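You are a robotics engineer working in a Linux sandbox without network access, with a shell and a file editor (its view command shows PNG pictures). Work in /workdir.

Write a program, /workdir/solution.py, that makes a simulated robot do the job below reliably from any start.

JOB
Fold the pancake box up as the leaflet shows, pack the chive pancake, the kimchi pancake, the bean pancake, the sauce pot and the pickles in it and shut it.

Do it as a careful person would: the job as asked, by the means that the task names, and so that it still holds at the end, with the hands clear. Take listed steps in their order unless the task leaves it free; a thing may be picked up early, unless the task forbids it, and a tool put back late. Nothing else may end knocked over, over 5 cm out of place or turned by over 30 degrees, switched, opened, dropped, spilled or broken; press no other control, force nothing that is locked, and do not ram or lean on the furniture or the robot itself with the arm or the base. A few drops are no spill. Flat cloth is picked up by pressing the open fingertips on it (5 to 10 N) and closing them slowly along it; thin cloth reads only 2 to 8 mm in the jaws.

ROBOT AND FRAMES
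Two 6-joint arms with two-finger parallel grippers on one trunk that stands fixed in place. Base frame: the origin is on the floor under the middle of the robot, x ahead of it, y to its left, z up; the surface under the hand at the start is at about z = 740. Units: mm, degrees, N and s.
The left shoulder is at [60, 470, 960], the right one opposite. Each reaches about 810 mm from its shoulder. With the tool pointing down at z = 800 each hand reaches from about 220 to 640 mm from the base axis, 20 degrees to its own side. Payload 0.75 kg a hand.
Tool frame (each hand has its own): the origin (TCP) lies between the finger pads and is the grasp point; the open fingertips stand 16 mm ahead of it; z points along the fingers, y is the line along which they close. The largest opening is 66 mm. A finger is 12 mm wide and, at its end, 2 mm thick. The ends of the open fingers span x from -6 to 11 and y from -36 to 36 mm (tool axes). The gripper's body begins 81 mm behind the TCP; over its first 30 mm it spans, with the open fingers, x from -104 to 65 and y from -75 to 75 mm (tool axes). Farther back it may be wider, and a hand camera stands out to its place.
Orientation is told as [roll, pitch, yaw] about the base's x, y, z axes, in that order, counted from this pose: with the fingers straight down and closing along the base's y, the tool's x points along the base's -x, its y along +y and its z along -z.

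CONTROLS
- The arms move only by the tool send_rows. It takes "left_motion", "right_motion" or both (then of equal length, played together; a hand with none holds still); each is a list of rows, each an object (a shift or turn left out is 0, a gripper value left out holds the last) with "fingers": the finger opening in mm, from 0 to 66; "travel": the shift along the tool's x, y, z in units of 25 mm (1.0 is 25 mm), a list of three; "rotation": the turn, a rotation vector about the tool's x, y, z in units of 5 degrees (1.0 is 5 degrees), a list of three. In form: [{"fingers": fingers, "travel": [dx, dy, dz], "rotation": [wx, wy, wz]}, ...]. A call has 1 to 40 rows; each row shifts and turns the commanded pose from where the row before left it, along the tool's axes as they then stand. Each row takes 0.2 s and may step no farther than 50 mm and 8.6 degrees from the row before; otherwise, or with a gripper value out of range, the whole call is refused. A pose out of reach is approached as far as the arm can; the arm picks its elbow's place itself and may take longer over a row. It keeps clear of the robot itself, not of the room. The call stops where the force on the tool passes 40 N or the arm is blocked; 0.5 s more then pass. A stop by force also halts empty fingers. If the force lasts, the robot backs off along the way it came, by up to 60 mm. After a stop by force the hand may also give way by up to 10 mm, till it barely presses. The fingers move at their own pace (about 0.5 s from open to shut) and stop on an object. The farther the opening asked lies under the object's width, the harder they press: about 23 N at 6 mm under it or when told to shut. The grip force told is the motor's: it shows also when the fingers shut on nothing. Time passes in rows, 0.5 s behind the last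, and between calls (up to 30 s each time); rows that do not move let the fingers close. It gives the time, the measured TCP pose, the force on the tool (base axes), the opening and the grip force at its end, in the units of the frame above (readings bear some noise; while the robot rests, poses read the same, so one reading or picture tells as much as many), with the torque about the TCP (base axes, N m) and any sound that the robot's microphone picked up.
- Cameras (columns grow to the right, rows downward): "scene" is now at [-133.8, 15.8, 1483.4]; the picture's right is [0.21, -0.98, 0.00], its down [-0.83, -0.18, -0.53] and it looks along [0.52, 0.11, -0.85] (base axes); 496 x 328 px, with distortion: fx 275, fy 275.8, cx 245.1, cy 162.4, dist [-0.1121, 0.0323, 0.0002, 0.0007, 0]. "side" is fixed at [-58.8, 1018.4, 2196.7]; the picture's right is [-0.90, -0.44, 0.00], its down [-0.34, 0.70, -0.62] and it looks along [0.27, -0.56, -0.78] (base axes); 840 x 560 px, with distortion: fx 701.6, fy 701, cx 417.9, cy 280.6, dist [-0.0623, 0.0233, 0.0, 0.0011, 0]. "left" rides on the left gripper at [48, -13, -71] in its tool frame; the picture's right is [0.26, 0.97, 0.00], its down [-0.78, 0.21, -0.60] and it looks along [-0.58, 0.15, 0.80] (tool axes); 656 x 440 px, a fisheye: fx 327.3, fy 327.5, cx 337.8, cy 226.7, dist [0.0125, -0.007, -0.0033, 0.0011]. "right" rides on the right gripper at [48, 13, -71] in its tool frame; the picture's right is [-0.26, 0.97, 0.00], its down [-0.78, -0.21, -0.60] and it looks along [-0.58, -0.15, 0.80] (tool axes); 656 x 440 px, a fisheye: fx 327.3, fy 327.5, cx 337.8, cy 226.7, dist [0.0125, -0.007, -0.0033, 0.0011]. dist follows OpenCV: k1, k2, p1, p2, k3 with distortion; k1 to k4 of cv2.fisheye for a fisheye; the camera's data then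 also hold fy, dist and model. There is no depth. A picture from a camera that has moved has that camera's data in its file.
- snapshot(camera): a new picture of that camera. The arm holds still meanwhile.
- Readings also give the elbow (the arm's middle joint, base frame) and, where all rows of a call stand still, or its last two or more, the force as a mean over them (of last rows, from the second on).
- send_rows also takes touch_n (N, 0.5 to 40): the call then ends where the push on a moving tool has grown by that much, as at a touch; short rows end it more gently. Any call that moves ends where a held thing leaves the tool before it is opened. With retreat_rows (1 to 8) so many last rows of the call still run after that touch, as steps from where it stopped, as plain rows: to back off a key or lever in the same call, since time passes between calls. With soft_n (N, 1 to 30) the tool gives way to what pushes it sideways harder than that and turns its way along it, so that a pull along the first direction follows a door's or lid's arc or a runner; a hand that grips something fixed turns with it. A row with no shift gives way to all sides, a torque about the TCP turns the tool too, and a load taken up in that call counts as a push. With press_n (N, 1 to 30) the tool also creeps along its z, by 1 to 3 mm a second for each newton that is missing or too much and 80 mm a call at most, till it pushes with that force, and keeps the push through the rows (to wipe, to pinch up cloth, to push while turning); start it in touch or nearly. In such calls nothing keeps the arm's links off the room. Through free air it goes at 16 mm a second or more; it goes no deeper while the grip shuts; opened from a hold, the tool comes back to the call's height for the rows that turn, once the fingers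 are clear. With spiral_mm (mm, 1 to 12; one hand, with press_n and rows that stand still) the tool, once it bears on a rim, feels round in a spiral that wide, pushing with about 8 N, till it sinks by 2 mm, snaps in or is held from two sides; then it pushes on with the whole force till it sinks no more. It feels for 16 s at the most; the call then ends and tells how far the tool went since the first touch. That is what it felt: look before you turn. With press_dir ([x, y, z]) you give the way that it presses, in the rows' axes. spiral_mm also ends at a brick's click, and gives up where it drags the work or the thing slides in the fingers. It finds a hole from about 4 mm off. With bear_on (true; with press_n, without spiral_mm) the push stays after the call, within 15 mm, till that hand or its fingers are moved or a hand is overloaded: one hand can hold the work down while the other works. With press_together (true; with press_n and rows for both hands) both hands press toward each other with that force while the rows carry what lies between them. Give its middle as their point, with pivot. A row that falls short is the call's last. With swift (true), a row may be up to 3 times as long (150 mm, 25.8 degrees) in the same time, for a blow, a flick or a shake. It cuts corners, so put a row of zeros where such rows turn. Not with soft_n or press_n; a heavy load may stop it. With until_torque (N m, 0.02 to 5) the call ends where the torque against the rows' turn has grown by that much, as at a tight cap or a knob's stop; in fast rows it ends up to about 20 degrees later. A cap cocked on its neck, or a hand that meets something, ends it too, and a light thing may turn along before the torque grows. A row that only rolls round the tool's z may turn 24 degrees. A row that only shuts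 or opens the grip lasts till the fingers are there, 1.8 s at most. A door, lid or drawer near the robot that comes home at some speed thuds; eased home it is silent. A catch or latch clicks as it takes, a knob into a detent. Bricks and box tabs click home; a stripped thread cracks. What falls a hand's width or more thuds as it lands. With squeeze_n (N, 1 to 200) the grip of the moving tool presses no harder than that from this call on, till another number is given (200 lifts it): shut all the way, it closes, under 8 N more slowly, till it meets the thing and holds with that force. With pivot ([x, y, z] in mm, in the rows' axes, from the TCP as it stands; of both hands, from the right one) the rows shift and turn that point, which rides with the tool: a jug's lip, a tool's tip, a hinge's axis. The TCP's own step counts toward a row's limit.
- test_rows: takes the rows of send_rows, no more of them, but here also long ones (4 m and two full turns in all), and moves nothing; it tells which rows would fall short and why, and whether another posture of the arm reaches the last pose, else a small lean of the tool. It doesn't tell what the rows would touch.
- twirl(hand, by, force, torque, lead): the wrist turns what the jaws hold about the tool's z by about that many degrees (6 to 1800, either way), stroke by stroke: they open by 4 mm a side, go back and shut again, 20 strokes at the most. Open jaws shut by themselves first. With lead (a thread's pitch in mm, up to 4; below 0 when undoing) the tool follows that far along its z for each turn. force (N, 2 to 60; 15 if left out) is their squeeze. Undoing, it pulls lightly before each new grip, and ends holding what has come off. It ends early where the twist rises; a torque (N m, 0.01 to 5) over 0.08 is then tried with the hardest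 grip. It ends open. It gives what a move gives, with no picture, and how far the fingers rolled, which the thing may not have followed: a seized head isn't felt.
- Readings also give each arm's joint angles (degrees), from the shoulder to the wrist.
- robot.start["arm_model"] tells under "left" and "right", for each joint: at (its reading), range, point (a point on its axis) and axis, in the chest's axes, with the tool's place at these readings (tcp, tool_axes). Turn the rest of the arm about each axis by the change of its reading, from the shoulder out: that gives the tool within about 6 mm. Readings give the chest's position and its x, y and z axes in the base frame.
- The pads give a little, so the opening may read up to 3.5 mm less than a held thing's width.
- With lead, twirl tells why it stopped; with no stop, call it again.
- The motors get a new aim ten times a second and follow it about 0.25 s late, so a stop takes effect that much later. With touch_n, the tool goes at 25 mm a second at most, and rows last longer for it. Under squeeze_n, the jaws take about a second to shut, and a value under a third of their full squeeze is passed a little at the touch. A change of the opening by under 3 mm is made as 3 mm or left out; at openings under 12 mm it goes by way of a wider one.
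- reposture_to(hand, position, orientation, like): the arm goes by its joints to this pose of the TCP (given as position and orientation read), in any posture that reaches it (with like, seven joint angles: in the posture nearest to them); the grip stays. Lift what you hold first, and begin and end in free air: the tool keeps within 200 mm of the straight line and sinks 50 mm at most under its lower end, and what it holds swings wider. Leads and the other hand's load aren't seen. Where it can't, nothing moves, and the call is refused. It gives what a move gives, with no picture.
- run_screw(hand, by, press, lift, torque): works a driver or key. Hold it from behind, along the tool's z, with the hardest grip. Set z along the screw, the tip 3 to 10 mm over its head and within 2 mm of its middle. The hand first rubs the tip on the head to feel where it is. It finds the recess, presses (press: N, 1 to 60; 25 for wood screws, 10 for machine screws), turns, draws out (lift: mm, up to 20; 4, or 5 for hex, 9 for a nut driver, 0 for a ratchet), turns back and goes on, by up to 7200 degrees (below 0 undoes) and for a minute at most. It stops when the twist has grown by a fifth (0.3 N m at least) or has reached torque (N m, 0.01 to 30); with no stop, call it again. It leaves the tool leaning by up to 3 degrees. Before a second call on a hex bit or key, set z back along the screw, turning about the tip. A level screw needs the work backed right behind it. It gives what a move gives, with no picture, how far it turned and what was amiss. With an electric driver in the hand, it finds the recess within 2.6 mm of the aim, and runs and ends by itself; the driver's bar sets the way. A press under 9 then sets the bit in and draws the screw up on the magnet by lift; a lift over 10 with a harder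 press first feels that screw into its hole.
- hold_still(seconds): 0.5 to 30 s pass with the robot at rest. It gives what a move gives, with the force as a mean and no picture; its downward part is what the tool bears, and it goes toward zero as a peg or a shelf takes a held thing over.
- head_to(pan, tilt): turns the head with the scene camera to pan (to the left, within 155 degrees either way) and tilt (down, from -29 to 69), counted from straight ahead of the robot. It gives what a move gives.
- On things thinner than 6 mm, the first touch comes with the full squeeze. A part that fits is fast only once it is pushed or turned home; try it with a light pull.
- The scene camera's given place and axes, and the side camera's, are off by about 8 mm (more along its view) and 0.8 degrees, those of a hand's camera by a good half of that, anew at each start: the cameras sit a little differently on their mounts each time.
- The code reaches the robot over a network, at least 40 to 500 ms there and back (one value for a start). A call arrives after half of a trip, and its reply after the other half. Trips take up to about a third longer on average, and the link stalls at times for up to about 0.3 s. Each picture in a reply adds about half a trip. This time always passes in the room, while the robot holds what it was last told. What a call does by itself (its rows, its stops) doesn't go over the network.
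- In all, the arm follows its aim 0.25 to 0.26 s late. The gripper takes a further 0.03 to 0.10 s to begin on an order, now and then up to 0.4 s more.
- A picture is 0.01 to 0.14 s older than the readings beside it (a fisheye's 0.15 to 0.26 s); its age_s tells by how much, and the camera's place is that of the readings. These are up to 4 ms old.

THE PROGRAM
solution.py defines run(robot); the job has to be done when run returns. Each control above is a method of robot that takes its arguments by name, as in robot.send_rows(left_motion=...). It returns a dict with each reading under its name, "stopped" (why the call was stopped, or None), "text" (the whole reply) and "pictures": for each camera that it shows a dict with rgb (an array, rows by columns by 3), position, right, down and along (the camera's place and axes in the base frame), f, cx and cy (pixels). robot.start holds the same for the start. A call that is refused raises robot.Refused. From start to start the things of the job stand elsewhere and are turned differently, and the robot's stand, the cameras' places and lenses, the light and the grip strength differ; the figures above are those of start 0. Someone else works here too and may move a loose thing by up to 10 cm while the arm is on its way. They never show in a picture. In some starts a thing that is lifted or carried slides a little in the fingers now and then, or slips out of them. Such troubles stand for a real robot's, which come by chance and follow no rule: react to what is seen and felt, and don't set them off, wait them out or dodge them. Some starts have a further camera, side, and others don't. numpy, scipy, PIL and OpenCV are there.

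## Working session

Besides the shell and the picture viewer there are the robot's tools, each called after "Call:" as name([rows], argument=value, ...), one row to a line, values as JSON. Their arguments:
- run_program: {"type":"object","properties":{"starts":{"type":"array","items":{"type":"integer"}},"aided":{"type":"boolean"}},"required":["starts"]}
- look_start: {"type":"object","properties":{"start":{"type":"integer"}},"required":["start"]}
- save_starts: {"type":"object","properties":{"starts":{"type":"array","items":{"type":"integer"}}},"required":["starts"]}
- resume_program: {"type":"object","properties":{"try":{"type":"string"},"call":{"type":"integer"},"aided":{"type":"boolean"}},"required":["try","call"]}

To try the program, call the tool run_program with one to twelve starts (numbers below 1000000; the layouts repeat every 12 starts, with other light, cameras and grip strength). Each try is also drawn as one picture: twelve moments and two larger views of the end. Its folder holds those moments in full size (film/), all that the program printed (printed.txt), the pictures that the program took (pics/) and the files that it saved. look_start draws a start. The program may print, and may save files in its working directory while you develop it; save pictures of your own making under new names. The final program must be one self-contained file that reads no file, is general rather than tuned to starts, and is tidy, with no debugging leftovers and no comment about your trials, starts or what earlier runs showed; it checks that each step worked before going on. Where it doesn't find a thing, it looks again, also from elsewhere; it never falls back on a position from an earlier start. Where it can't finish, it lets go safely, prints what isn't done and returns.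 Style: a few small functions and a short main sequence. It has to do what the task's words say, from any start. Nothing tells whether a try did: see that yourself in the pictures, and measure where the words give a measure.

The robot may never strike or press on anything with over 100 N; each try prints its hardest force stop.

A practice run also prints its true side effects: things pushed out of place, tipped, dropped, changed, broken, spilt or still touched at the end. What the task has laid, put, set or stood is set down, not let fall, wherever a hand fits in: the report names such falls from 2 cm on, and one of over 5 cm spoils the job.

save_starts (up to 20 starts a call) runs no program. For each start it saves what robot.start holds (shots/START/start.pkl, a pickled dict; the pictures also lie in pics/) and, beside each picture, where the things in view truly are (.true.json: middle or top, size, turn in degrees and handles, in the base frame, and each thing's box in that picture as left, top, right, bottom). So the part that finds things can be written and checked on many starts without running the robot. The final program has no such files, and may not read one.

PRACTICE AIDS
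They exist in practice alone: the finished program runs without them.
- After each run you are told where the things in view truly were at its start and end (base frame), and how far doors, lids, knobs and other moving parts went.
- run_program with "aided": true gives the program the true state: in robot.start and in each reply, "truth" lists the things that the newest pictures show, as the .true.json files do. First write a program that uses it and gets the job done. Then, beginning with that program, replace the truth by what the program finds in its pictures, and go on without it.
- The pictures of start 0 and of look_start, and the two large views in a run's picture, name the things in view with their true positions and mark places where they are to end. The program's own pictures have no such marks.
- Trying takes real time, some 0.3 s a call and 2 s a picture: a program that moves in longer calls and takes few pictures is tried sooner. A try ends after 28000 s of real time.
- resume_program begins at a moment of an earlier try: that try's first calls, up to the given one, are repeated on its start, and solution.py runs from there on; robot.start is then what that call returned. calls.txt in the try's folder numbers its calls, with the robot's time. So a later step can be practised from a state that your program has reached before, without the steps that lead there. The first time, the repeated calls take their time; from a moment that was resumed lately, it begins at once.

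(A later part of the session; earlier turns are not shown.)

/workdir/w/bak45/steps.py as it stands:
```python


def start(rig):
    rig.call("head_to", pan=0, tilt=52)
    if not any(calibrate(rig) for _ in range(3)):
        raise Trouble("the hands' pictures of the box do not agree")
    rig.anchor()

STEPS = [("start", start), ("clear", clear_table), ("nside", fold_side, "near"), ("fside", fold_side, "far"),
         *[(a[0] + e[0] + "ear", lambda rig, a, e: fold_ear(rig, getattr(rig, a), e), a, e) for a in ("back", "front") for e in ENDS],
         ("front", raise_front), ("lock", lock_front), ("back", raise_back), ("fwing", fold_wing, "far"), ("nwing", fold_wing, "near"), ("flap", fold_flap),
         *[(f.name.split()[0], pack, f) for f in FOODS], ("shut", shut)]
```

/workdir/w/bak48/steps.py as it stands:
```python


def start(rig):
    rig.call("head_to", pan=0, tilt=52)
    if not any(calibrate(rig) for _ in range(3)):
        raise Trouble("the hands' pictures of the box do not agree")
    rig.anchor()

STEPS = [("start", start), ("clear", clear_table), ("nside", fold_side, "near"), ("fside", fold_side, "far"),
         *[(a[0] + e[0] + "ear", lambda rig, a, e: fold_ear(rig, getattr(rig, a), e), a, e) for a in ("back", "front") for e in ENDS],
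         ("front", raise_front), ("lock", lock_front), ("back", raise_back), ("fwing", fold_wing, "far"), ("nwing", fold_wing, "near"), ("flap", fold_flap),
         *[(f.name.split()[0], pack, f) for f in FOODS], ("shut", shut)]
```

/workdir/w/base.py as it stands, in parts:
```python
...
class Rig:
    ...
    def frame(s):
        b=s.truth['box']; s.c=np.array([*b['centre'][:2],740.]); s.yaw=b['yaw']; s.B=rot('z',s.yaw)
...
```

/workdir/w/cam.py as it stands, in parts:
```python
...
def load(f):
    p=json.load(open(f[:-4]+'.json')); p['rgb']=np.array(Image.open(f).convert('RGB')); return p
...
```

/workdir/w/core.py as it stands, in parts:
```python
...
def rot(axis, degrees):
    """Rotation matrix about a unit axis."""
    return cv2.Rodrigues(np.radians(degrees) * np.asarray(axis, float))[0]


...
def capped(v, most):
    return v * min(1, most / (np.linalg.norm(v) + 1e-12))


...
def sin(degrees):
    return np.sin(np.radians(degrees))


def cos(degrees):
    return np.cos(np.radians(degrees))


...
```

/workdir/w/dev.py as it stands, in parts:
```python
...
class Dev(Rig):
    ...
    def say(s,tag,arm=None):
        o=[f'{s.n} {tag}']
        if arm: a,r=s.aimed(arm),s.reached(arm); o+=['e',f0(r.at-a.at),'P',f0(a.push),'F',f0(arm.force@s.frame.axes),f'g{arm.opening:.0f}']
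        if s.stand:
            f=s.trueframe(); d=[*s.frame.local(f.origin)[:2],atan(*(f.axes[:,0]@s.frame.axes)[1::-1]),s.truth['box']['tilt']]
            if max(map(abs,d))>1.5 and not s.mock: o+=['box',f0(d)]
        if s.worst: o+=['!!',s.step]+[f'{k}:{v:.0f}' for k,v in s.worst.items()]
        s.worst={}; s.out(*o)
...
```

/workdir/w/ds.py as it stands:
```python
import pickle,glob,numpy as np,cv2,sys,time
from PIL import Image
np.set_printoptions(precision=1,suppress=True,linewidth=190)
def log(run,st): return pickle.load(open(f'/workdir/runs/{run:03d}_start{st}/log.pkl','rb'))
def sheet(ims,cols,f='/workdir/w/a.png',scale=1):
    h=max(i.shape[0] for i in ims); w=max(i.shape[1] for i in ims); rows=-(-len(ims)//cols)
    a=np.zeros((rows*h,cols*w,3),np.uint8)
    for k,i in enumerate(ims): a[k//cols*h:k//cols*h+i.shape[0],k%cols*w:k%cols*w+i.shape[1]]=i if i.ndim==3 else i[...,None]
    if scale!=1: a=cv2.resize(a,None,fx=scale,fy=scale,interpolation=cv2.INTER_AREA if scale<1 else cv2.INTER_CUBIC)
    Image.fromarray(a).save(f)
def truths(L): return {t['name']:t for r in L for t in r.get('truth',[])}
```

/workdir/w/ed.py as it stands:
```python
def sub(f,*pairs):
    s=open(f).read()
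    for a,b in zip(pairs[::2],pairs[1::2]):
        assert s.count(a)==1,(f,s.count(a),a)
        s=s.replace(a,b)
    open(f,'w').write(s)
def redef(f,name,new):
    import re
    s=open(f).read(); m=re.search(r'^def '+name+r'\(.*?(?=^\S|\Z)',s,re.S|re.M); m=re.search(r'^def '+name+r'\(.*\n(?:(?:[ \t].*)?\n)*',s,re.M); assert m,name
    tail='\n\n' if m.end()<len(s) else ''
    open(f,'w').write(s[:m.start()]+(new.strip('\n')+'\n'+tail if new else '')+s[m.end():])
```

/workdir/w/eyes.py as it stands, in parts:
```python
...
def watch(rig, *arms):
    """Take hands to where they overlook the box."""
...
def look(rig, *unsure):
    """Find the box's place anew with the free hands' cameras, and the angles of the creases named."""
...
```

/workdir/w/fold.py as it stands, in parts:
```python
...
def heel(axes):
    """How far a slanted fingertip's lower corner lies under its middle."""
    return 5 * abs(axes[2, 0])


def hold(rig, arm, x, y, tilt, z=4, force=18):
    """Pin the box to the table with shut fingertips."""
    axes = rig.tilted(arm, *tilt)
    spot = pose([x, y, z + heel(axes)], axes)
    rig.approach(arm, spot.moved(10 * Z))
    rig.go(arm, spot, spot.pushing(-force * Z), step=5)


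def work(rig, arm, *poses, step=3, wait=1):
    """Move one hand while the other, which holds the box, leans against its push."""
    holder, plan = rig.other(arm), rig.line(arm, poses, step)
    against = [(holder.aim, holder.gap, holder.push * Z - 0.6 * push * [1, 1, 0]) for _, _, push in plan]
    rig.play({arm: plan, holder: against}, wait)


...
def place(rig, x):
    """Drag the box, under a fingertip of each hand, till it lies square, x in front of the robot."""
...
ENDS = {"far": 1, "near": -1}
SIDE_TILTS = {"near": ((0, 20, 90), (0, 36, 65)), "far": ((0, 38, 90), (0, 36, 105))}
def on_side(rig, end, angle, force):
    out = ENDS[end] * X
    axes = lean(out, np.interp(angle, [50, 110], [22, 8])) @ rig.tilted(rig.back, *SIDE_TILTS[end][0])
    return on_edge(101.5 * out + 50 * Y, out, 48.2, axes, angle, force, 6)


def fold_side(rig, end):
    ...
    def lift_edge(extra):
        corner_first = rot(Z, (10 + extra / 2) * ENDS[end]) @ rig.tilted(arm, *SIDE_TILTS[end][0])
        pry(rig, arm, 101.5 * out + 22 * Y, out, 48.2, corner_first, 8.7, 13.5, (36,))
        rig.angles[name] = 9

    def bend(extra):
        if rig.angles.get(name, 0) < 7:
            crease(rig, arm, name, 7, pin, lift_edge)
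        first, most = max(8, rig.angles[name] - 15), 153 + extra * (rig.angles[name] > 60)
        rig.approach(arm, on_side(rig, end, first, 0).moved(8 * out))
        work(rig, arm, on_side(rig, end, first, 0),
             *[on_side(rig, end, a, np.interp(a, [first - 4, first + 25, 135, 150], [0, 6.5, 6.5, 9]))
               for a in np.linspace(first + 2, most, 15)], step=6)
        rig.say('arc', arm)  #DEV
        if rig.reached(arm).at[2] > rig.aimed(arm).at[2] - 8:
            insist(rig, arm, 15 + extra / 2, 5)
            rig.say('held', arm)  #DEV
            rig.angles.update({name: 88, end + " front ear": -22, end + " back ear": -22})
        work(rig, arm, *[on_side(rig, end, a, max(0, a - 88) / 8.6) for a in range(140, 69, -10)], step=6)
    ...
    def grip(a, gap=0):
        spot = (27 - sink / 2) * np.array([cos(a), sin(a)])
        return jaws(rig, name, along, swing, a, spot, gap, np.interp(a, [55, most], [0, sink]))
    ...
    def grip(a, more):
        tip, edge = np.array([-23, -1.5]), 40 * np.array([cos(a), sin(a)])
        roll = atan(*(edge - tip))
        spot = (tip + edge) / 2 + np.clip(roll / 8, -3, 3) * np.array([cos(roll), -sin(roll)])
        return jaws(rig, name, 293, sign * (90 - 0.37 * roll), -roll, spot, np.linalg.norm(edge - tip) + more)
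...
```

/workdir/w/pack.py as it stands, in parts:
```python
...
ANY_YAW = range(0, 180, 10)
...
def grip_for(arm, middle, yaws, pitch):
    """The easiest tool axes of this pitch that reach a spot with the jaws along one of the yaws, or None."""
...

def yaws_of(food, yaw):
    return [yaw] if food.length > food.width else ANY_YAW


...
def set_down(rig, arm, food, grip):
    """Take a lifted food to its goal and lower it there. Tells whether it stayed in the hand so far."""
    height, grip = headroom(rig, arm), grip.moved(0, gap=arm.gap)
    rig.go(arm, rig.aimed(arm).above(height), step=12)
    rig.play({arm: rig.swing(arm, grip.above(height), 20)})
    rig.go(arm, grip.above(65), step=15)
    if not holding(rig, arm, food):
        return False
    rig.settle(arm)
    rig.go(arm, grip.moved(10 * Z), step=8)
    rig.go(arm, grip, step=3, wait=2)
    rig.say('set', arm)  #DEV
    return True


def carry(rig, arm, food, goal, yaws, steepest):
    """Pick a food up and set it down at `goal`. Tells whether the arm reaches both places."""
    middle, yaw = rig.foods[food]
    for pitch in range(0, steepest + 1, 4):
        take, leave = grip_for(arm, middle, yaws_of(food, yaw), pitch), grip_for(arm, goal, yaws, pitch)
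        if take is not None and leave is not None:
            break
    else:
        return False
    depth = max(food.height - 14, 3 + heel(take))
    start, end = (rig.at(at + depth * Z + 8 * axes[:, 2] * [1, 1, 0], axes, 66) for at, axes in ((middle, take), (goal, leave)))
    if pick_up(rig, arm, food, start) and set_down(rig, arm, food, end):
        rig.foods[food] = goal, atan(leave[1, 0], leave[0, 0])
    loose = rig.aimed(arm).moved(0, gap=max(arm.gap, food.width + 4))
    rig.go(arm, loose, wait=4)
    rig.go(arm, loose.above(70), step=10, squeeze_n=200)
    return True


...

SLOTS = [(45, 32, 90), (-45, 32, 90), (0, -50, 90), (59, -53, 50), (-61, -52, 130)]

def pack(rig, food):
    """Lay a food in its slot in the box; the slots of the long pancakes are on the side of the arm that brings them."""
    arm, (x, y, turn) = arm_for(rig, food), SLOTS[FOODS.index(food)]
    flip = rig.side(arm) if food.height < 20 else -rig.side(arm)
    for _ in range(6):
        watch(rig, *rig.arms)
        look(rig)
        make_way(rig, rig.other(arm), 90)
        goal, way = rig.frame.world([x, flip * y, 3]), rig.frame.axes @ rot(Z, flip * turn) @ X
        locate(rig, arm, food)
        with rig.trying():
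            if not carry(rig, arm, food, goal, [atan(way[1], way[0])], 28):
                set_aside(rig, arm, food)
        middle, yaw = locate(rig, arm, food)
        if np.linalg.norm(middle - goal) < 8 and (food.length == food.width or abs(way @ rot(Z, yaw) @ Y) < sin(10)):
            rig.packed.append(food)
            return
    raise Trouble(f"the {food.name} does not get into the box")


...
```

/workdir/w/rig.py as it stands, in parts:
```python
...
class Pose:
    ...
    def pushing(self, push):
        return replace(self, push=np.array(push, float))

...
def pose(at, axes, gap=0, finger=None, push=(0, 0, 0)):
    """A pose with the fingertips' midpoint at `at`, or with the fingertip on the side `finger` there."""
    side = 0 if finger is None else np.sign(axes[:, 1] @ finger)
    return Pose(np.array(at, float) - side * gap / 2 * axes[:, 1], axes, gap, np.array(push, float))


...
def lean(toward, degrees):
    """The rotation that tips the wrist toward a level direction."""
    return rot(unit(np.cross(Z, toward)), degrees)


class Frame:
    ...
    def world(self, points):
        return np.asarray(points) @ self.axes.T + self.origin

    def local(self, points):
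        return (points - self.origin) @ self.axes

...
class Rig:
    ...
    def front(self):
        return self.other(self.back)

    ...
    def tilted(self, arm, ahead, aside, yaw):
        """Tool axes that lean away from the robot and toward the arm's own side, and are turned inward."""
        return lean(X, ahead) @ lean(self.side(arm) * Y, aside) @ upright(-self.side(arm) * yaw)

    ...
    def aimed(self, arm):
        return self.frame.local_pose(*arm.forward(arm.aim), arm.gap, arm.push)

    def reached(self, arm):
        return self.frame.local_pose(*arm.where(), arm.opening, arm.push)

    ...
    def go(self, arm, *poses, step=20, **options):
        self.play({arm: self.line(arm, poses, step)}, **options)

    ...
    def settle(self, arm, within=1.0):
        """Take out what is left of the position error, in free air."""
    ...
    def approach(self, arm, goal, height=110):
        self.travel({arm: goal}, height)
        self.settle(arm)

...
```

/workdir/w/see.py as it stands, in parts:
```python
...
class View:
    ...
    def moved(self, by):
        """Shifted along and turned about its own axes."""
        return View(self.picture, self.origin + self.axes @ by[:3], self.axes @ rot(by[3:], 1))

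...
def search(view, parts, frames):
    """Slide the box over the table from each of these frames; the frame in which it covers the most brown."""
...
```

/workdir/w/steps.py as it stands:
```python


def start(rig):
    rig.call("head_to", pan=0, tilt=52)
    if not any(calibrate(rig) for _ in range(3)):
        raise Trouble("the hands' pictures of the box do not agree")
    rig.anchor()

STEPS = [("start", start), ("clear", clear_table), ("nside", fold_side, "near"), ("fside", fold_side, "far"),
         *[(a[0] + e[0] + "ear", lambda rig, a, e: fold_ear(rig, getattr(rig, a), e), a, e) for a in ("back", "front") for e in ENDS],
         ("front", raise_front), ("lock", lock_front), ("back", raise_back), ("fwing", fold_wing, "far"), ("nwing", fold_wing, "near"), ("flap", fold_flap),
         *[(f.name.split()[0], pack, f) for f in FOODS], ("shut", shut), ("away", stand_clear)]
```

```bash
cd /workdir/w; cat > x31.py <<'E'
def trial(rig):
    end='near'; arm,out=rig.back,ENDS[end]*X
    watch(rig,*rig.arms); place(rig,460); hold(rig, rig.front, 35 * ENDS[end], -6, SIDE_TILTS[end][1]); look(rig)
    hinge,axes,r,push,lift=101.5*out+22*Y,rot(Z,-10)@rig.tilted(arm,*SIDE_TILTS[end][0]),47.2,13.5,8.7
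    def finger(reach, z, slope, inward=0, upward=0):
        return pose(hinge + reach * out + (z + heel(axes)) * Z, lean(out, slope) @ axes, 66, out, upward * Z - inward * out)
    def tell(t):
        p=rig.reached(arm); tip=p.at+33*p.axes[:,1]*np.sign(p.axes[:,1]@out)-hinge
        rig.say(f'T {t} tip {tip} e {p.at-rig.aimed(arm).at} F {arm.force@rig.frame.axes} H {rig.front.force@rig.frame.axes} ang {rig.recent.get("near side")} dq {arm.joints+arm.offsets-arm.aim}')
    for rep in range(2):
        rig.approach(arm, finger(r + 7, 10, 10))
        work(rig, arm, finger(r + 6, 0, 10, 0, -3), finger(r, 0, 10, 0.4 * push, -3), finger(r, 0, 12, push, -2), step=2); tell('in')
        for a in range(3,37,3):
            work(rig, arm, finger(r * cos(a), r * sin(a), 12 + a / 3, push, lift * min(a / 18, 1) - push * sin(a)), step=5,wait=0); tell(a)
            if (rig.reached(arm).at-rig.aimed(arm).at)[0]>20: break
        else: break
        work(rig, arm, finger(r+7,15,12),step=5)
STEPS=STEPS[:2]+[('trial',trial)]
E
python3 mk.py steps.py+x31.py resume=069_start171:clear
```

```text
resume 069_start171 call 61
```

Call:
resume_program(try="069_start171", call=61, aided=true)

```text
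start 171: the program ran to its end; ended at 197 s after 52 calls; force stops 0; side effects: jeon box is still touched; picture: runs/070_start171/film.png
truly, at the start (base frame, mm): pancake box middle [418.0, 6.0, 741.0], turned 163.0 degrees; chive pancake middle [301.0, 305.0, 748.0], turned 146.0 degrees; pancake box inside top [418.0, 5.0, 743.0], turned 163.0 degrees; kimchi pancake middle [561.0, 275.0, 748.0], turned -29.0 degrees; bean pancake middle [443.0, 357.0, 748.0], turned -170.0 degrees; sauce pot middle [567.0, -487.0, 752.0], turned -56.0 degrees; pickles middle [318.0, -473.0, 752.0], turned 46.0 degrees; pancake box lid middle [349.0, -219.0, 741.0], turned to 0.0 degrees (shut 90.0, open 0.0); pancake box back wall middle [383.0, -109.0, 741.0], turned to -0.0 degrees (shut 90.0, open 0.0); pancake box left lid wing middle [458.0, -257.0, 741.0], turned to 0.0 degrees (shut 90.0, open 0.0); pancake box right lid wing middle [237.0, -188.0, 741.0], turned to 0.0 degrees (shut 90.0, open 0.0); pancake box lid flap middle [316.0, -325.0, 741.0], turned to 0.0 degrees (shut 90.0, open 0.0); pancake box left back ear middle [503.0, -146.0, 741.0], turned to 0.0 degrees (shut 90.0, open 0.0); pancake box right back ear middle [263.0, -71.0, 741.0], turned to 0.0 degrees (shut 90.0, open 0.0); pancake box right front ear middle [335.0, 160.0, 741.0], turned to -0.0 degrees (shut 90.0, open 0.0); pancake box right side middle [298.0, 44.0, 741.0], turned to 0.0 degrees (shut 90.0, open 0.0)
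truly, at the end (base frame, mm): pancake box middle [461.0, 2.0, 741.0], turned 179.0 degrees; chive pancake middle [301.0, 305.0, 748.0], turned 146.0 degrees; pancake box inside top [461.0, 0.0, 743.0], turned 179.0 degrees; kimchi pancake middle [561.0, 275.0, 748.0], turned -29.0 degrees; bean pancake middle [443.0, 357.0, 748.0], turned -170.0 degrees; sauce pot middle [567.0, -487.0, 752.0], turned -56.0 degrees; pickles middle [346.0, -521.0, 752.0], turned 35.0 degrees; pancake box right side middle [336.0, 3.0, 744.0], turned to 6.6 degrees (shut 90.0, open 0.0); pancake box right back ear middle [335.0, -117.0, 744.0], turned to 0.0 degrees (shut 90.0, open 0.0); pancake box front wall middle [463.0, 122.0, 742.0], turned to 0.0 degrees (shut 90.0, open 0.0); pancake box right front ear middle [338.0, 126.0, 744.0], turned to 0.0 degrees (shut 90.0, open 0.0); pancake box wall top middle [463.0, 150.0, 742.0], turned to -0.0 degrees (shut 90.0, open 0.0); pancake box back wall middle [460.0, -119.0, 742.0], turned to 0.0 degrees (shut 90.0, open 0.0); pancake box left side middle [587.0, 0.0, 742.0], turned to 0.0 degrees (shut 90.0, open 0.0); pancake box inner wall middle [464.0, 177.0, 742.0], turned to -0.0 degrees (shut 90.0, open 0.0); pancake box left front ear middle [589.0, 122.0, 742.0], turned to 0.0 degrees (shut 90.0, open 0.0)
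truly, parts that move: pancake box lid turns from 90 (shut) to 0 (open) degrees: 0 at the start, 0 to 0 on the way, 0 at the end; pancake box back wall turns from 90 (shut) to 0 (open) degrees: -0 at the start, -0 to -0 on the way, 0 at the end; pancake box left lid wing turns from 90 (shut) to 0 (open) degrees: 0 at the start, 0 to 0.1 on the way, 0.1 at the end; pancake box right lid wing turns from 90 (shut) to 0 (open) degrees: 0 at the start, 0 to 0.1 on the way, 0.1 at the end; pancake box lid flap turns from 90 (shut) to 0 (open) degrees: 0 at the start, 0 to 0 on the way, 0 at the end; pancake box left back ear turns from 90 (shut) to 0 (open) degrees: 0 at the start, 0 to 0 on the way, 0 at the end; pancake box right back ear turns from 90 (shut) to 0 (open) degrees: 0 at the start, 0 to 0 on the way, 0 at the end; pancake box right front ear turns from 90 (shut) to 0 (open) degrees: -0 at the start, -0 to -0 on the way, 0 at the end
```

```bash
cd /workdir/w; grep -E " T |STOP" ../runs/070*/notes.txt | tr -s ' '
```

```text
89 T in tip [-47.5 1.5 1.5] e [-0.3 1.6 -0.1] F [-8.4 -5.2 -1.1] H [ 4.8 0.7 22.8] ang 0.1 dq [ 0.1 -0.1 0.3 -0.9 0. 1. ]
90 T 3 tip [-47.5 1.3 2.2] e [-0.3 1.3 -1.9] F [-7.1 -8.1 -7.3] H [ 6.2 0.3 23.5] ang 1.1 dq [ 0.2 0.1 0.2 -1.2 -0.1 1.2]
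91 T 6 tip [-47.4 1.4 4.6] e [-0.5 1.3 -2.1] F [-7.3 -6.4 -6.3] H [ 5.9 0.3 23.3] ang 3.6 dq [ 0. 0.3 -0.1 -0.1 0.1 0.1]
92 T 9 tip [-47.4 1.4 7.1] e [-0.7 1.4 -2. ] F [-7.8 -6.4 -6.6] H [ 5.7 0.8 23.7] ang 6.8 dq [ 0.1 0.1 0.1 -0.6 -0. 0.7]
93 T 12 tip [-47.1 1.6 9.1] e [-1. 1.5 -2.5] F [-8. -5.5 -6.3] H [ 6.1 0.3 23.8] ang 9.3 dq [ 0.1 0.2 -0. -0.5 0.2 0.4]
94 T 15 tip [-46.7 1.4 12.2] e [-1.2 1.3 -1.8] F [-8.7 -5.4 -7.2] H [ 5.3 -1. 24.2] ang 13.1 dq [-0. 0.1 0.2 -0. -0.1 -0.3]
95 T 18 tip [-6.4 12.9 28.5] e [38.3 14.6 13.6] F [ 2.1 -1.8 -4.5] H [ 5.6 -1.9 26. ] ang 0.0 dq [-3.9 -1. -0.3 -1.7 -0.9 -0.2]
102 T in tip [-46.5 1.2 1.5] e [ 0.8 1.4 -0.1] F [-7.8 -5.4 -1.6] H [ 7. 1.8 22.9] ang 0.1 dq [-0.1 -0. 0.2 -0.6 -0.1 0.8]
103 T 3 tip [-46.3 1.3 1.6] e [ 0.8 1.5 -2.5] F [-7.4 -6.8 -6.8] H [ 6.4 0.5 23.4] ang 0.1 dq [-0. 0.2 0.2 -0.8 -0.5 1. ]
104 T 6 tip [-46.5 1.3 3.1] e [ 0.5 1.3 -3.6] F [-8.5 -6.3 -7.3] H [ 8.2 -0.2 23.2] ang 1.9 dq [-0.1 0.6 -0.3 -0.2 0.1 0.3]
105 T 9 tip [-46.4 1.2 6.4] e [ 0.3 1.2 -2.8] F [-6.7 -7.1 -7.3] H [ 7. -0. 22.5] ang 6.0 dq [-0.1 0.3 -0.1 0.1 -0. -0.2]
106 T 12 tip [-45.8 1.1 8.8] e [ 0.4 1.3 -2.9] F [-8.2 -5.5 -7.6] H [ 7.3 0.3 24.4] ang 8.7 dq [-0.1 0.3 -0.1 -0.3 0. 0.5]
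107 T 15 tip [-45.3 1.3 11. ] e [ 0.3 1.3 -2.9] F [-7.6 -6.5 -7.4] H [ 7.7 0.7 24. ] ang 11.6 dq [ 0.1 0.4 -0.2 -1.1 0.2 1.2]
108 T 18 tip [-44.8 1.2 13.5] e [ 0.1 1.1 -2.8] F [-8.2 -4.5 -8. ] H [ 7.7 -0.1 23.2] ang 14.8 dq [ 0.1 0.4 -0.1 -0.9 0.1 0.7]
109 T 21 tip [-44.1 1.3 16.5] e [-0.1 1.2 -2. ] F [-8.9 -5.1 -6.8] H [ 7.3 0.1 23.9] ang 18.4 dq [ 0.2 0.3 -0.1 -1.1 0.2 0.9] box 1,-2,0,0
110 T 24 tip [-42.9 1.1 19.3] e [ 0.2 1. -1.6] F [-8.2 -3.6 -5.1] H [ 7.3 -1. 24.5] ang 22.3 dq [-0. 0.3 -0.1 -0.4 0.2 0.2] box 1,-2,0,0
111 T 27 tip [-41.6 1. 22.8] e [ 0.4 0.9 -0.4] F [-8.3 -4.9 -4.6] H [ 6.6 0.4 23.6] ang 26.2 dq [-0. 0.1 -0.2 -0.4 0.4 0.2] box 2,-2,0,0
112 T 30 tip [-5.1 13.4 33.7] e [35.6 14.9 9.4] F [ 3.2 -5. -4.1] H [ 5.3 -1.8 25.3] ang 6.6 dq [-3.8 -0.5 -0.5 -1.7 -0.5 0. ] box 2,-2,0,0
```

```bash
cd /workdir/w; cat lz.py; python3 lz.py 69 173 nside 108 113 "rightside" ; python3 lz.py 69 173 nside 141 144 "rightside"; python3 lz.py 69 178 nside 138 142 "leftside"; grep -h "STOP" ../runs/069_start173/notes.txt | cut -c1-90; awk '/== chive/{f=1} /== bean/{f=0} f' ../runs/069_start173/notes.txt | cut -c1-130
```

```text
# lz.py run start ck from to : both hands' error, force and the true box pose per call
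import sys; sys.path.insert(0,'/workdir/w')
from ds import *
import importlib.util
run,st,ck,a,b=sys.argv[1:6]; d=f'/workdir/runs/{int(run):03d}_start{st}'; H=sys.argv[6].split(',') if len(sys.argv)>6 else []
sp=importlib.util.spec_from_file_location('S',d+'/solution.py'); S=importlib.util.module_from_spec(sp); sys.modules['S']=S; sp.loader.exec_module(S)
L=log(int(run),int(st)); C=pickle.load(open(f'{d}/ck_{ck}.pkl','rb'))[1]
F=S.Frame([400,0],S.Y); F.__dict__.update(C['frame']); stand=C['stand']; f0=S.f0
for r in L:
    if int(a)<=r['n']<=int(b) and 'left_position' in r:
        o=[r['n']]
        for w,i in(('B',int(F.sense<0)),('F',int(F.sense>0))):
            arm=S.Arm(('left','right')[i],r); arm.offsets=C['arms'][i]['offsets']; tip,ax=arm.where(); at,aa=arm.forward(r['aim'][i])
            o+=[w,f0(F.local(tip)),'e',f0((tip-at)@F.axes),'F',f0(arm.force@F.axes),f'g{arm.opening:.0f}','|']
        t=[x for x in r['truth'] if x['name']=='pancake box']
        if t: o+=['box',f0([*F.local(stand[0]+S.rot(S.Z,stand[2])@(np.array(t[0]['centre'])-stand[1])*[1,1,0])[:2],t[0]['yaw'],t[0]['tilt']])]
        print(*o,*[f"{x['now']:.0f}" for h in H for x in r['truth'] if x['name'][12:]==h])
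108 B -120,46,15 e -2,1,2 F -5,7,12 g60 | F -32,-14,6 e 4,-3,0 F -2,-4,22 g0 | box 7,-8,-179,0
109 B -120,45,15 e -2,0,1 F -7,12,15 g60 | F -32,-14,6 e 4,-3,0 F -1,-3,22 g0 | box 7,-8,-179,0
110 B -120,45,15 e -2,0,1 F -8,12,15 g60 | F -32,-14,6 e 4,-3,0 F -2,-2,21 g0 | box 7,-8,-179,0
111 B -120,45,15 e -1,0,1 F -11,17,21 g60 | F -32,-14,6 e 4,-3,0 F -2,-3,22 g0 | box 7,-8,-179,0
112 B -120,44,15 e -72,1,-8 F 1,-2,0 g60 | F -32,-14,7 e 4,-3,0 F 1,-1,2 g0 | box 7,-8,-179,0
113 B -119,44,16 e 1,-1,1 F 2,-2,-4 g60 | F -34,-11,9 e -2,2,3 F -1,1,-3 g16 | box 12,-7,-179,0
141 B -133,50,15 e -1,1,1 F -9,14,20 g60 | F -39,-8,6 e 1,0,0 F 0,1,21 g0 | box -5,-1,180,0
142 B -132,50,15 e -1,1,1 F -11,18,23 g60 | F -39,-8,6 e 1,0,0 F -1,0,22 g0 | box -5,-1,180,0
143 B -133,49,15 e -72,0,-7 F -2,4,6 g60 | F -39,-8,7 e 1,0,0 F -1,-2,4 g0 | box -5,-1,180,0
144 B -132,48,16 e 1,-1,1 F -1,1,-4 g60 | F -39,-4,11 e 0,3,4 F 0,0,-2 g16 | box 0,0,180,0
138 B -115,49,14 e -1,1,1 F -11,16,22 g60 | F -28,-10,5 e 1,-3,-2 F -5,-5,24 g0 | box 11,-3,-1,0
139 B -115,49,14 e -1,1,1 F -11,16,22 g60 | F -28,-10,5 e 1,-3,-2 F -4,-5,25 g0 | box 11,-3,-1,0
140 B -115,49,14 e -1,1,1 F -12,21,22 g60 | F -28,-10,5 e 1,-3,-2 F -4,-5,24 g0 | box 11,-3,-1,0
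141 B -115,48,15 e -72,1,-8 F -2,2,7 g60 | F -28,-10,6 e 1,-3,-1 F 0,-1,5 g0 | box 12,-3,-1,0
142 B -112,47,18 e 3,0,3 F 2,-2,-5 g66 | F -27,-8,8 e 1,2,3 F 4,3,-5 g0 | box 12,-3,-1,0
  STOP 112 stopped in row 4 (right hand): the force on the tool passed its limit at 40 N (
  STOP 143 stopped in row 3 (right hand): the force on the tool passed its limit at 41 N (
  STOP 426 stopped in row 21 (right hand): the held thing left the tool; the commanded pos
480 == chive t=1251 box -2,-1,0,0
485 look[183]  box -2,-1,0,0
488 locate kimchi pancake 0.80 [('-1,0,0', 2.1)] box -2,-1,0,0
494 there 0.80 box -2,-1,0,0
495 down e -3,-3,0 P 0,0,0 F 2,0,3 g66 box -2,-1,0,0
496 grip 42.2 5.3 box -2,-1,0,0
498 holding 0.84 42.2 4.6 box -2,-1,0,0
503 holding 0.76 42.2 4.2 box -2,-1,0,0
507 set e -2,-2,0 P 0,0,0 F -4,-6,6 g42 box -2,-1,0,0
512 locate kimchi pancake 0.91 [('-2,4,0', 1.3)] box -2,-1,0,0
512 == kimchi t=1317 box -2,-1,0,0
517 look[178]  box -2,-1,0,0
520 locate bean pancake 0.90 [('1,3,0', 2.0)] box -2,-1,0,0
526 there 0.88 box -2,-1,0,0
527 down e 1,-1,1 P 0,0,0 F -9,-2,4 g66 box -2,-1,0,0
528 grip 49.2 2.6 box -2,-1,0,0
530 holding 0.81 49.2 2.4 box -2,-1,0,0
534 holding 0.42 49.2 2.7 box -2,-1,0,0
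539 set e -2,-5,2 P 0,0,0 F -6,-8,6 g49 box -2,-1,0,0
544 locate bean pancake 0.77 [('-4,6,0', 0.0)] box -2,-1,0,0
```

```bash
cd /workdir/w; cat > t33.py <<'E'
import glob,re,sys,pickle
for d in sorted(sum([glob.glob(f'../runs/0{r}_start*') for r in sys.argv[1:]],[])):
    o=[];f=''
    for l in open(d+'/notes.txt'):
        if m:=re.search(r'locate (\w+)',l): f=m[1][0]
        if m:=re.match(r'\d+ down e (\S+)',l): e=m[1]
        if m:=re.match(r'\d+ grip ([\d.]+) ([\d.]+)',l): 
            if f in 'ckb': o.append(f'{f} {m[1]}/{m[2]}')
    print(d[-3:],' | '.join(o))
E
python3 t33.py 61 69; python3 - <<'E'
import pickle
L=pickle.load(open('../runs/069_start173/log.pkl','rb')); p=None
for r in L:
    for t in r.get('truth',[]):
        if t['name'].startswith('kimchi'):
            k=([round(x) for x in t['centre']],round(t['yaw']),t.get('size'))
            if k!=p: print(r['n'],r['step'],k,t.get('tilt'),r.get('left_opening'),r.get('left_grip_force'),r.get('left_force'),r.get('heard'))
            p=k
E
```

```text
144 c 43.3/3.8 | k 43.5/2.6 | b 49.9/2.4
145 c 44.0/3.3 | k 44.5/2.6 | b 49.9/2.3
146 c 43.6/3.7 | k 44.3/3.0 | b 49.7/2.4
147 c 44.9/2.3 | k 43.8/2.9 | b 47.3/4.4
148 c 43.8/2.6 | k 44.1/2.0 | b 48.4/2.6
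149 c 43.1/2.9 | k 42.9/3.5 | b 46.6/3.8
150 b 47.1/3.5 | c 42.6/4.2 | k 42.0/4.4 | b 49.2/3.0
151 c 42.0/4.5 | b 47.9/3.0 | c 42.7/4.0 | k 43.8/2.8 | b 50.8/2.1
152 c 44.4/2.8 | k 44.0/2.7 | b 49.6/2.9
153 c 43.7/2.9 | k 44.3/2.7 | b 49.7/2.7
154 c 43.3/3.2 | k 43.3/3.5 | c 43.3/3.4 | k 43.3/3.7 | b 49.5/2.2
155 c 43.7/3.3 | k 43.7/2.7 | b 50.2/2.6
168 c 43.2/2.5 | k 43.2/2.9 | b 47.8/2.8
169 
170 c 44.2/2.9 | k 44.8/2.4 | b 50.0/2.0
171 
172 c 41.9/4.4 | k 45.3/2.3 | b 50.1/2.1
173 c 44.2/3.1 | k 42.2/5.3 | b 49.2/2.6
174 b 46.6/4.3 | c 44.0/2.7 | k 41.4/5.7 | b 48.5/2.7
175 c 43.9/3.5 | b 49.6/3.0 | c 44.5/2.4 | k 43.9/2.8 | b 49.6/1.8
176 c 44.5/2.6 | k 44.1/3.1 | b 49.6/2.6
177 c 44.2/2.4 | k 44.5/2.9 | b 49.4/2.0
178 c 43.4/3.3 | k 42.7/4.2 | c 44.8/2.5 | k 42.7/4.7 | b 50.0/2.6
179 c 44.5/2.5 | k 42.5/3.9 | b 50.7/2.1
0  ([375, 423, 748], 53, [100.0, 50.0, 17.0]) 0 66.0 0.2 [0.4, -0.8, 0.3] None
496 kimchi ([371, 425, 749], 53, [100.0, 50.0, 17.0]) 0 42.2 5.3 [-1.3, 0.6, 2.4] None
497 kimchi ([371, 425, 767], 53, [100.0, 50.0, 17.0]) 0 42.2 4.6 [1.5, 0.6, -5.7] None
499 kimchi ([370, 425, 825], 52, [100.0, 50.0, 17.0]) 0 42.2 4.9 [-0.8, 0.5, -6.6] None
500 kimchi ([358, 133, 823], -58, [100.0, 50.0, 17.0]) 4 42.2 4.4 [-5.3, 6.3, 0.0] None
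501 kimchi ([355, 30, 822], -91, [100.0, 50.0, 17.0]) 1 42.2 4.7 [-5.7, 9.7, -0.7] None
502 kimchi ([355, 30, 808], -91, [100.0, 50.0, 17.0]) 1 42.2 4.2 [1.5, -2.5, 2.1] None
504 kimchi ([350, 26, 807], -92, [100.0, 50.0, 17.0]) 1 42.2 4.4 [-1.9, 3.5, 0.0] None
505 kimchi ([352, 24, 810], -92, [100.0, 50.0, 17.0]) 0 42.2 4.8 [-1.9, 5.0, -0.3] None
506 kimchi ([350, 26, 757], -92, [100.0, 50.0, 17.0]) 1 42.2 4.8 [-4.1, 6.3, 0.9] None
507 kimchi ([349, 27, 751], -92, [100.0, 50.0, 17.0]) 0 42.2 5.1 [-3.7, 5.6, 5.7] None
573 sauce ([349, 27, 752], -92, [100.0, 50.0, 17.0]) 0 65.3 0.0 [5.8, -4.6, -0.6] None
574 sauce ([350, 26, 751], -92, [100.0, 50.0, 17.0]) 0 65.3 0.0 [6.7, -3.0, -1.5] None
607 pickles ([349, 25, 751], -92, [100.0, 50.0, 17.0]) 0 65.3 0.0 [7.1, -3.9, -1.0] None
608 pickles ([348, 25, 751], -92, [100.0, 50.0, 17.0]) 0 65.3 0.1 [7.2, -4.6, -0.9] None
637 shut ([349, 25, 751], -92, [100.0, 50.0, 17.0]) 0 33.7 2.0 [8.2, -3.2, -0.4] None
640 shut ([350, 24, 748], -92, [100.0, 50.0, 17.0]) 0 39.6 0.1 [-6.7, 7.4, 16.1] None
641 shut ([349, 25, 749], -92, [100.0, 50.0, 17.0]) 0 37.0 0.0 [0.7, -0.2, -4.0] None
```

```bash
cd /workdir/w; export OMP_NUM_THREADS=1
python3 - <<'E'
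from ed import *
sub('fold.py','''    against = [(holder.aim, holder.gap, holder.push * Z - 0.6 * push * [1, 1, 0]) for _, _, push in plan]
''','''    shoves = [push * [1, 1, 0] for _, _, push in plan]
    against = [(holder.aim, holder.gap, holder.push * Z - shove + capped(0.4 * shove, 3.7)) for shove in shoves]
''',
'hold(rig, rig.front, 35 * ENDS[end], -6, SIDE_TILTS[end][1])','hold(rig, rig.front, 35 * ENDS[end], -4, SIDE_TILTS[end][1], force=20)',
'rot(Z, (10 + extra / 2) * ENDS[end])','rot(Z, 8 * ENDS[end])','corner_first, 8.7, 13.5, (36,))','corner_first, 8, 19 + extra / 4, (36,))',
'''        rig.approach(arm, on_side(rig, end, first, 0).moved(8 * out))
        work(rig, arm, on_side(rig, end, first, 0),
''','''        under = on_side(rig, end, first, 0)
        rig.approach(arm, under.moved(8 * out + 8 * Z))
        work(rig, arm, under.moved(8 * out).pushing(-Z), under.pushing(-Z),
''')
sub('pack.py','''    rig.go(arm, grip.moved(10 * Z), step=8)
''','''    rig.go(arm, grip.moved(20 * Z), step=8)
    rig.settle(arm, 1.5)
''',
'''    rig.go(arm, grip, step=3, wait=2)''','''    rig.go(arm, grip, step=4, wait=2)''',
'''    for pitch in range(0, steepest + 1, 4):
        take, leave = grip_for(arm, middle, yaws_of(food, yaw), pitch), grip_for(arm, goal, yaws, pitch)''',
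'''    free = yaws if np.linalg.norm(goal - middle) < 25 else ANY_YAW
    for pitch in range(0, steepest + 1, 4):
        take, leave = grip_for(arm, middle, yaws_of(food, yaw, free), pitch), grip_for(arm, goal, yaws, pitch)''',
'''def yaws_of(food, yaw):
    return [yaw] if food.length > food.width else ANY_YAW''','''def yaws_of(food, yaw, if_round=ANY_YAW):
    return [yaw] if food.length > food.width else if_round''',
'''SLOTS = [(45, 32, 90), (-45, 32, 90), (0, -50, 90), (59, -53, 50), (-61, -52, 130)]''','''SLOTS = [(45, 31, 90), (-45, 31, 90), (0, -50, 90), (60, -53, 50), (-61, -52, 130)]''',
'rig.frame.world([x, flip * y, 3])','rig.frame.world([x, flip * y + 3, 3])',
'''        if np.linalg.norm(middle - goal) < 8 and (food.length == food.width or abs(way @ rot(Z, yaw) @ Y) < sin(10)):
''','''        square = food.length == food.width or abs(way @ rot(Z, yaw) @ Y) < sin(8)
        clear_of_flap = rig.frame.local(middle)[1] - food.length / 2 > -83
        if np.linalg.norm(middle - goal) < 8 and square and clear_of_flap:
''')
E
cat > nl.sh <<'E'
for d in ../runs/0$1_start*; do echo -n "${d##*start}: "; awk '/== fside/{exit} {print}' $d/notes.txt | grep -E " lift e|look.*side=|STOP" | head -12 | sed 's/ P [^ ]* F [^ ]*//;s/ g[0-9]*//;s/^[0-9]* //;s/look\[[0-9]*\]//;s/ [a-z]* [a-z]* ear=[-0-9/]*//g;s/ side//g;s/stopped in.*//' | tr '\n' '|'; echo; done
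E
python3 mk.py steps.py until=fside
```

```text
(no output)
```

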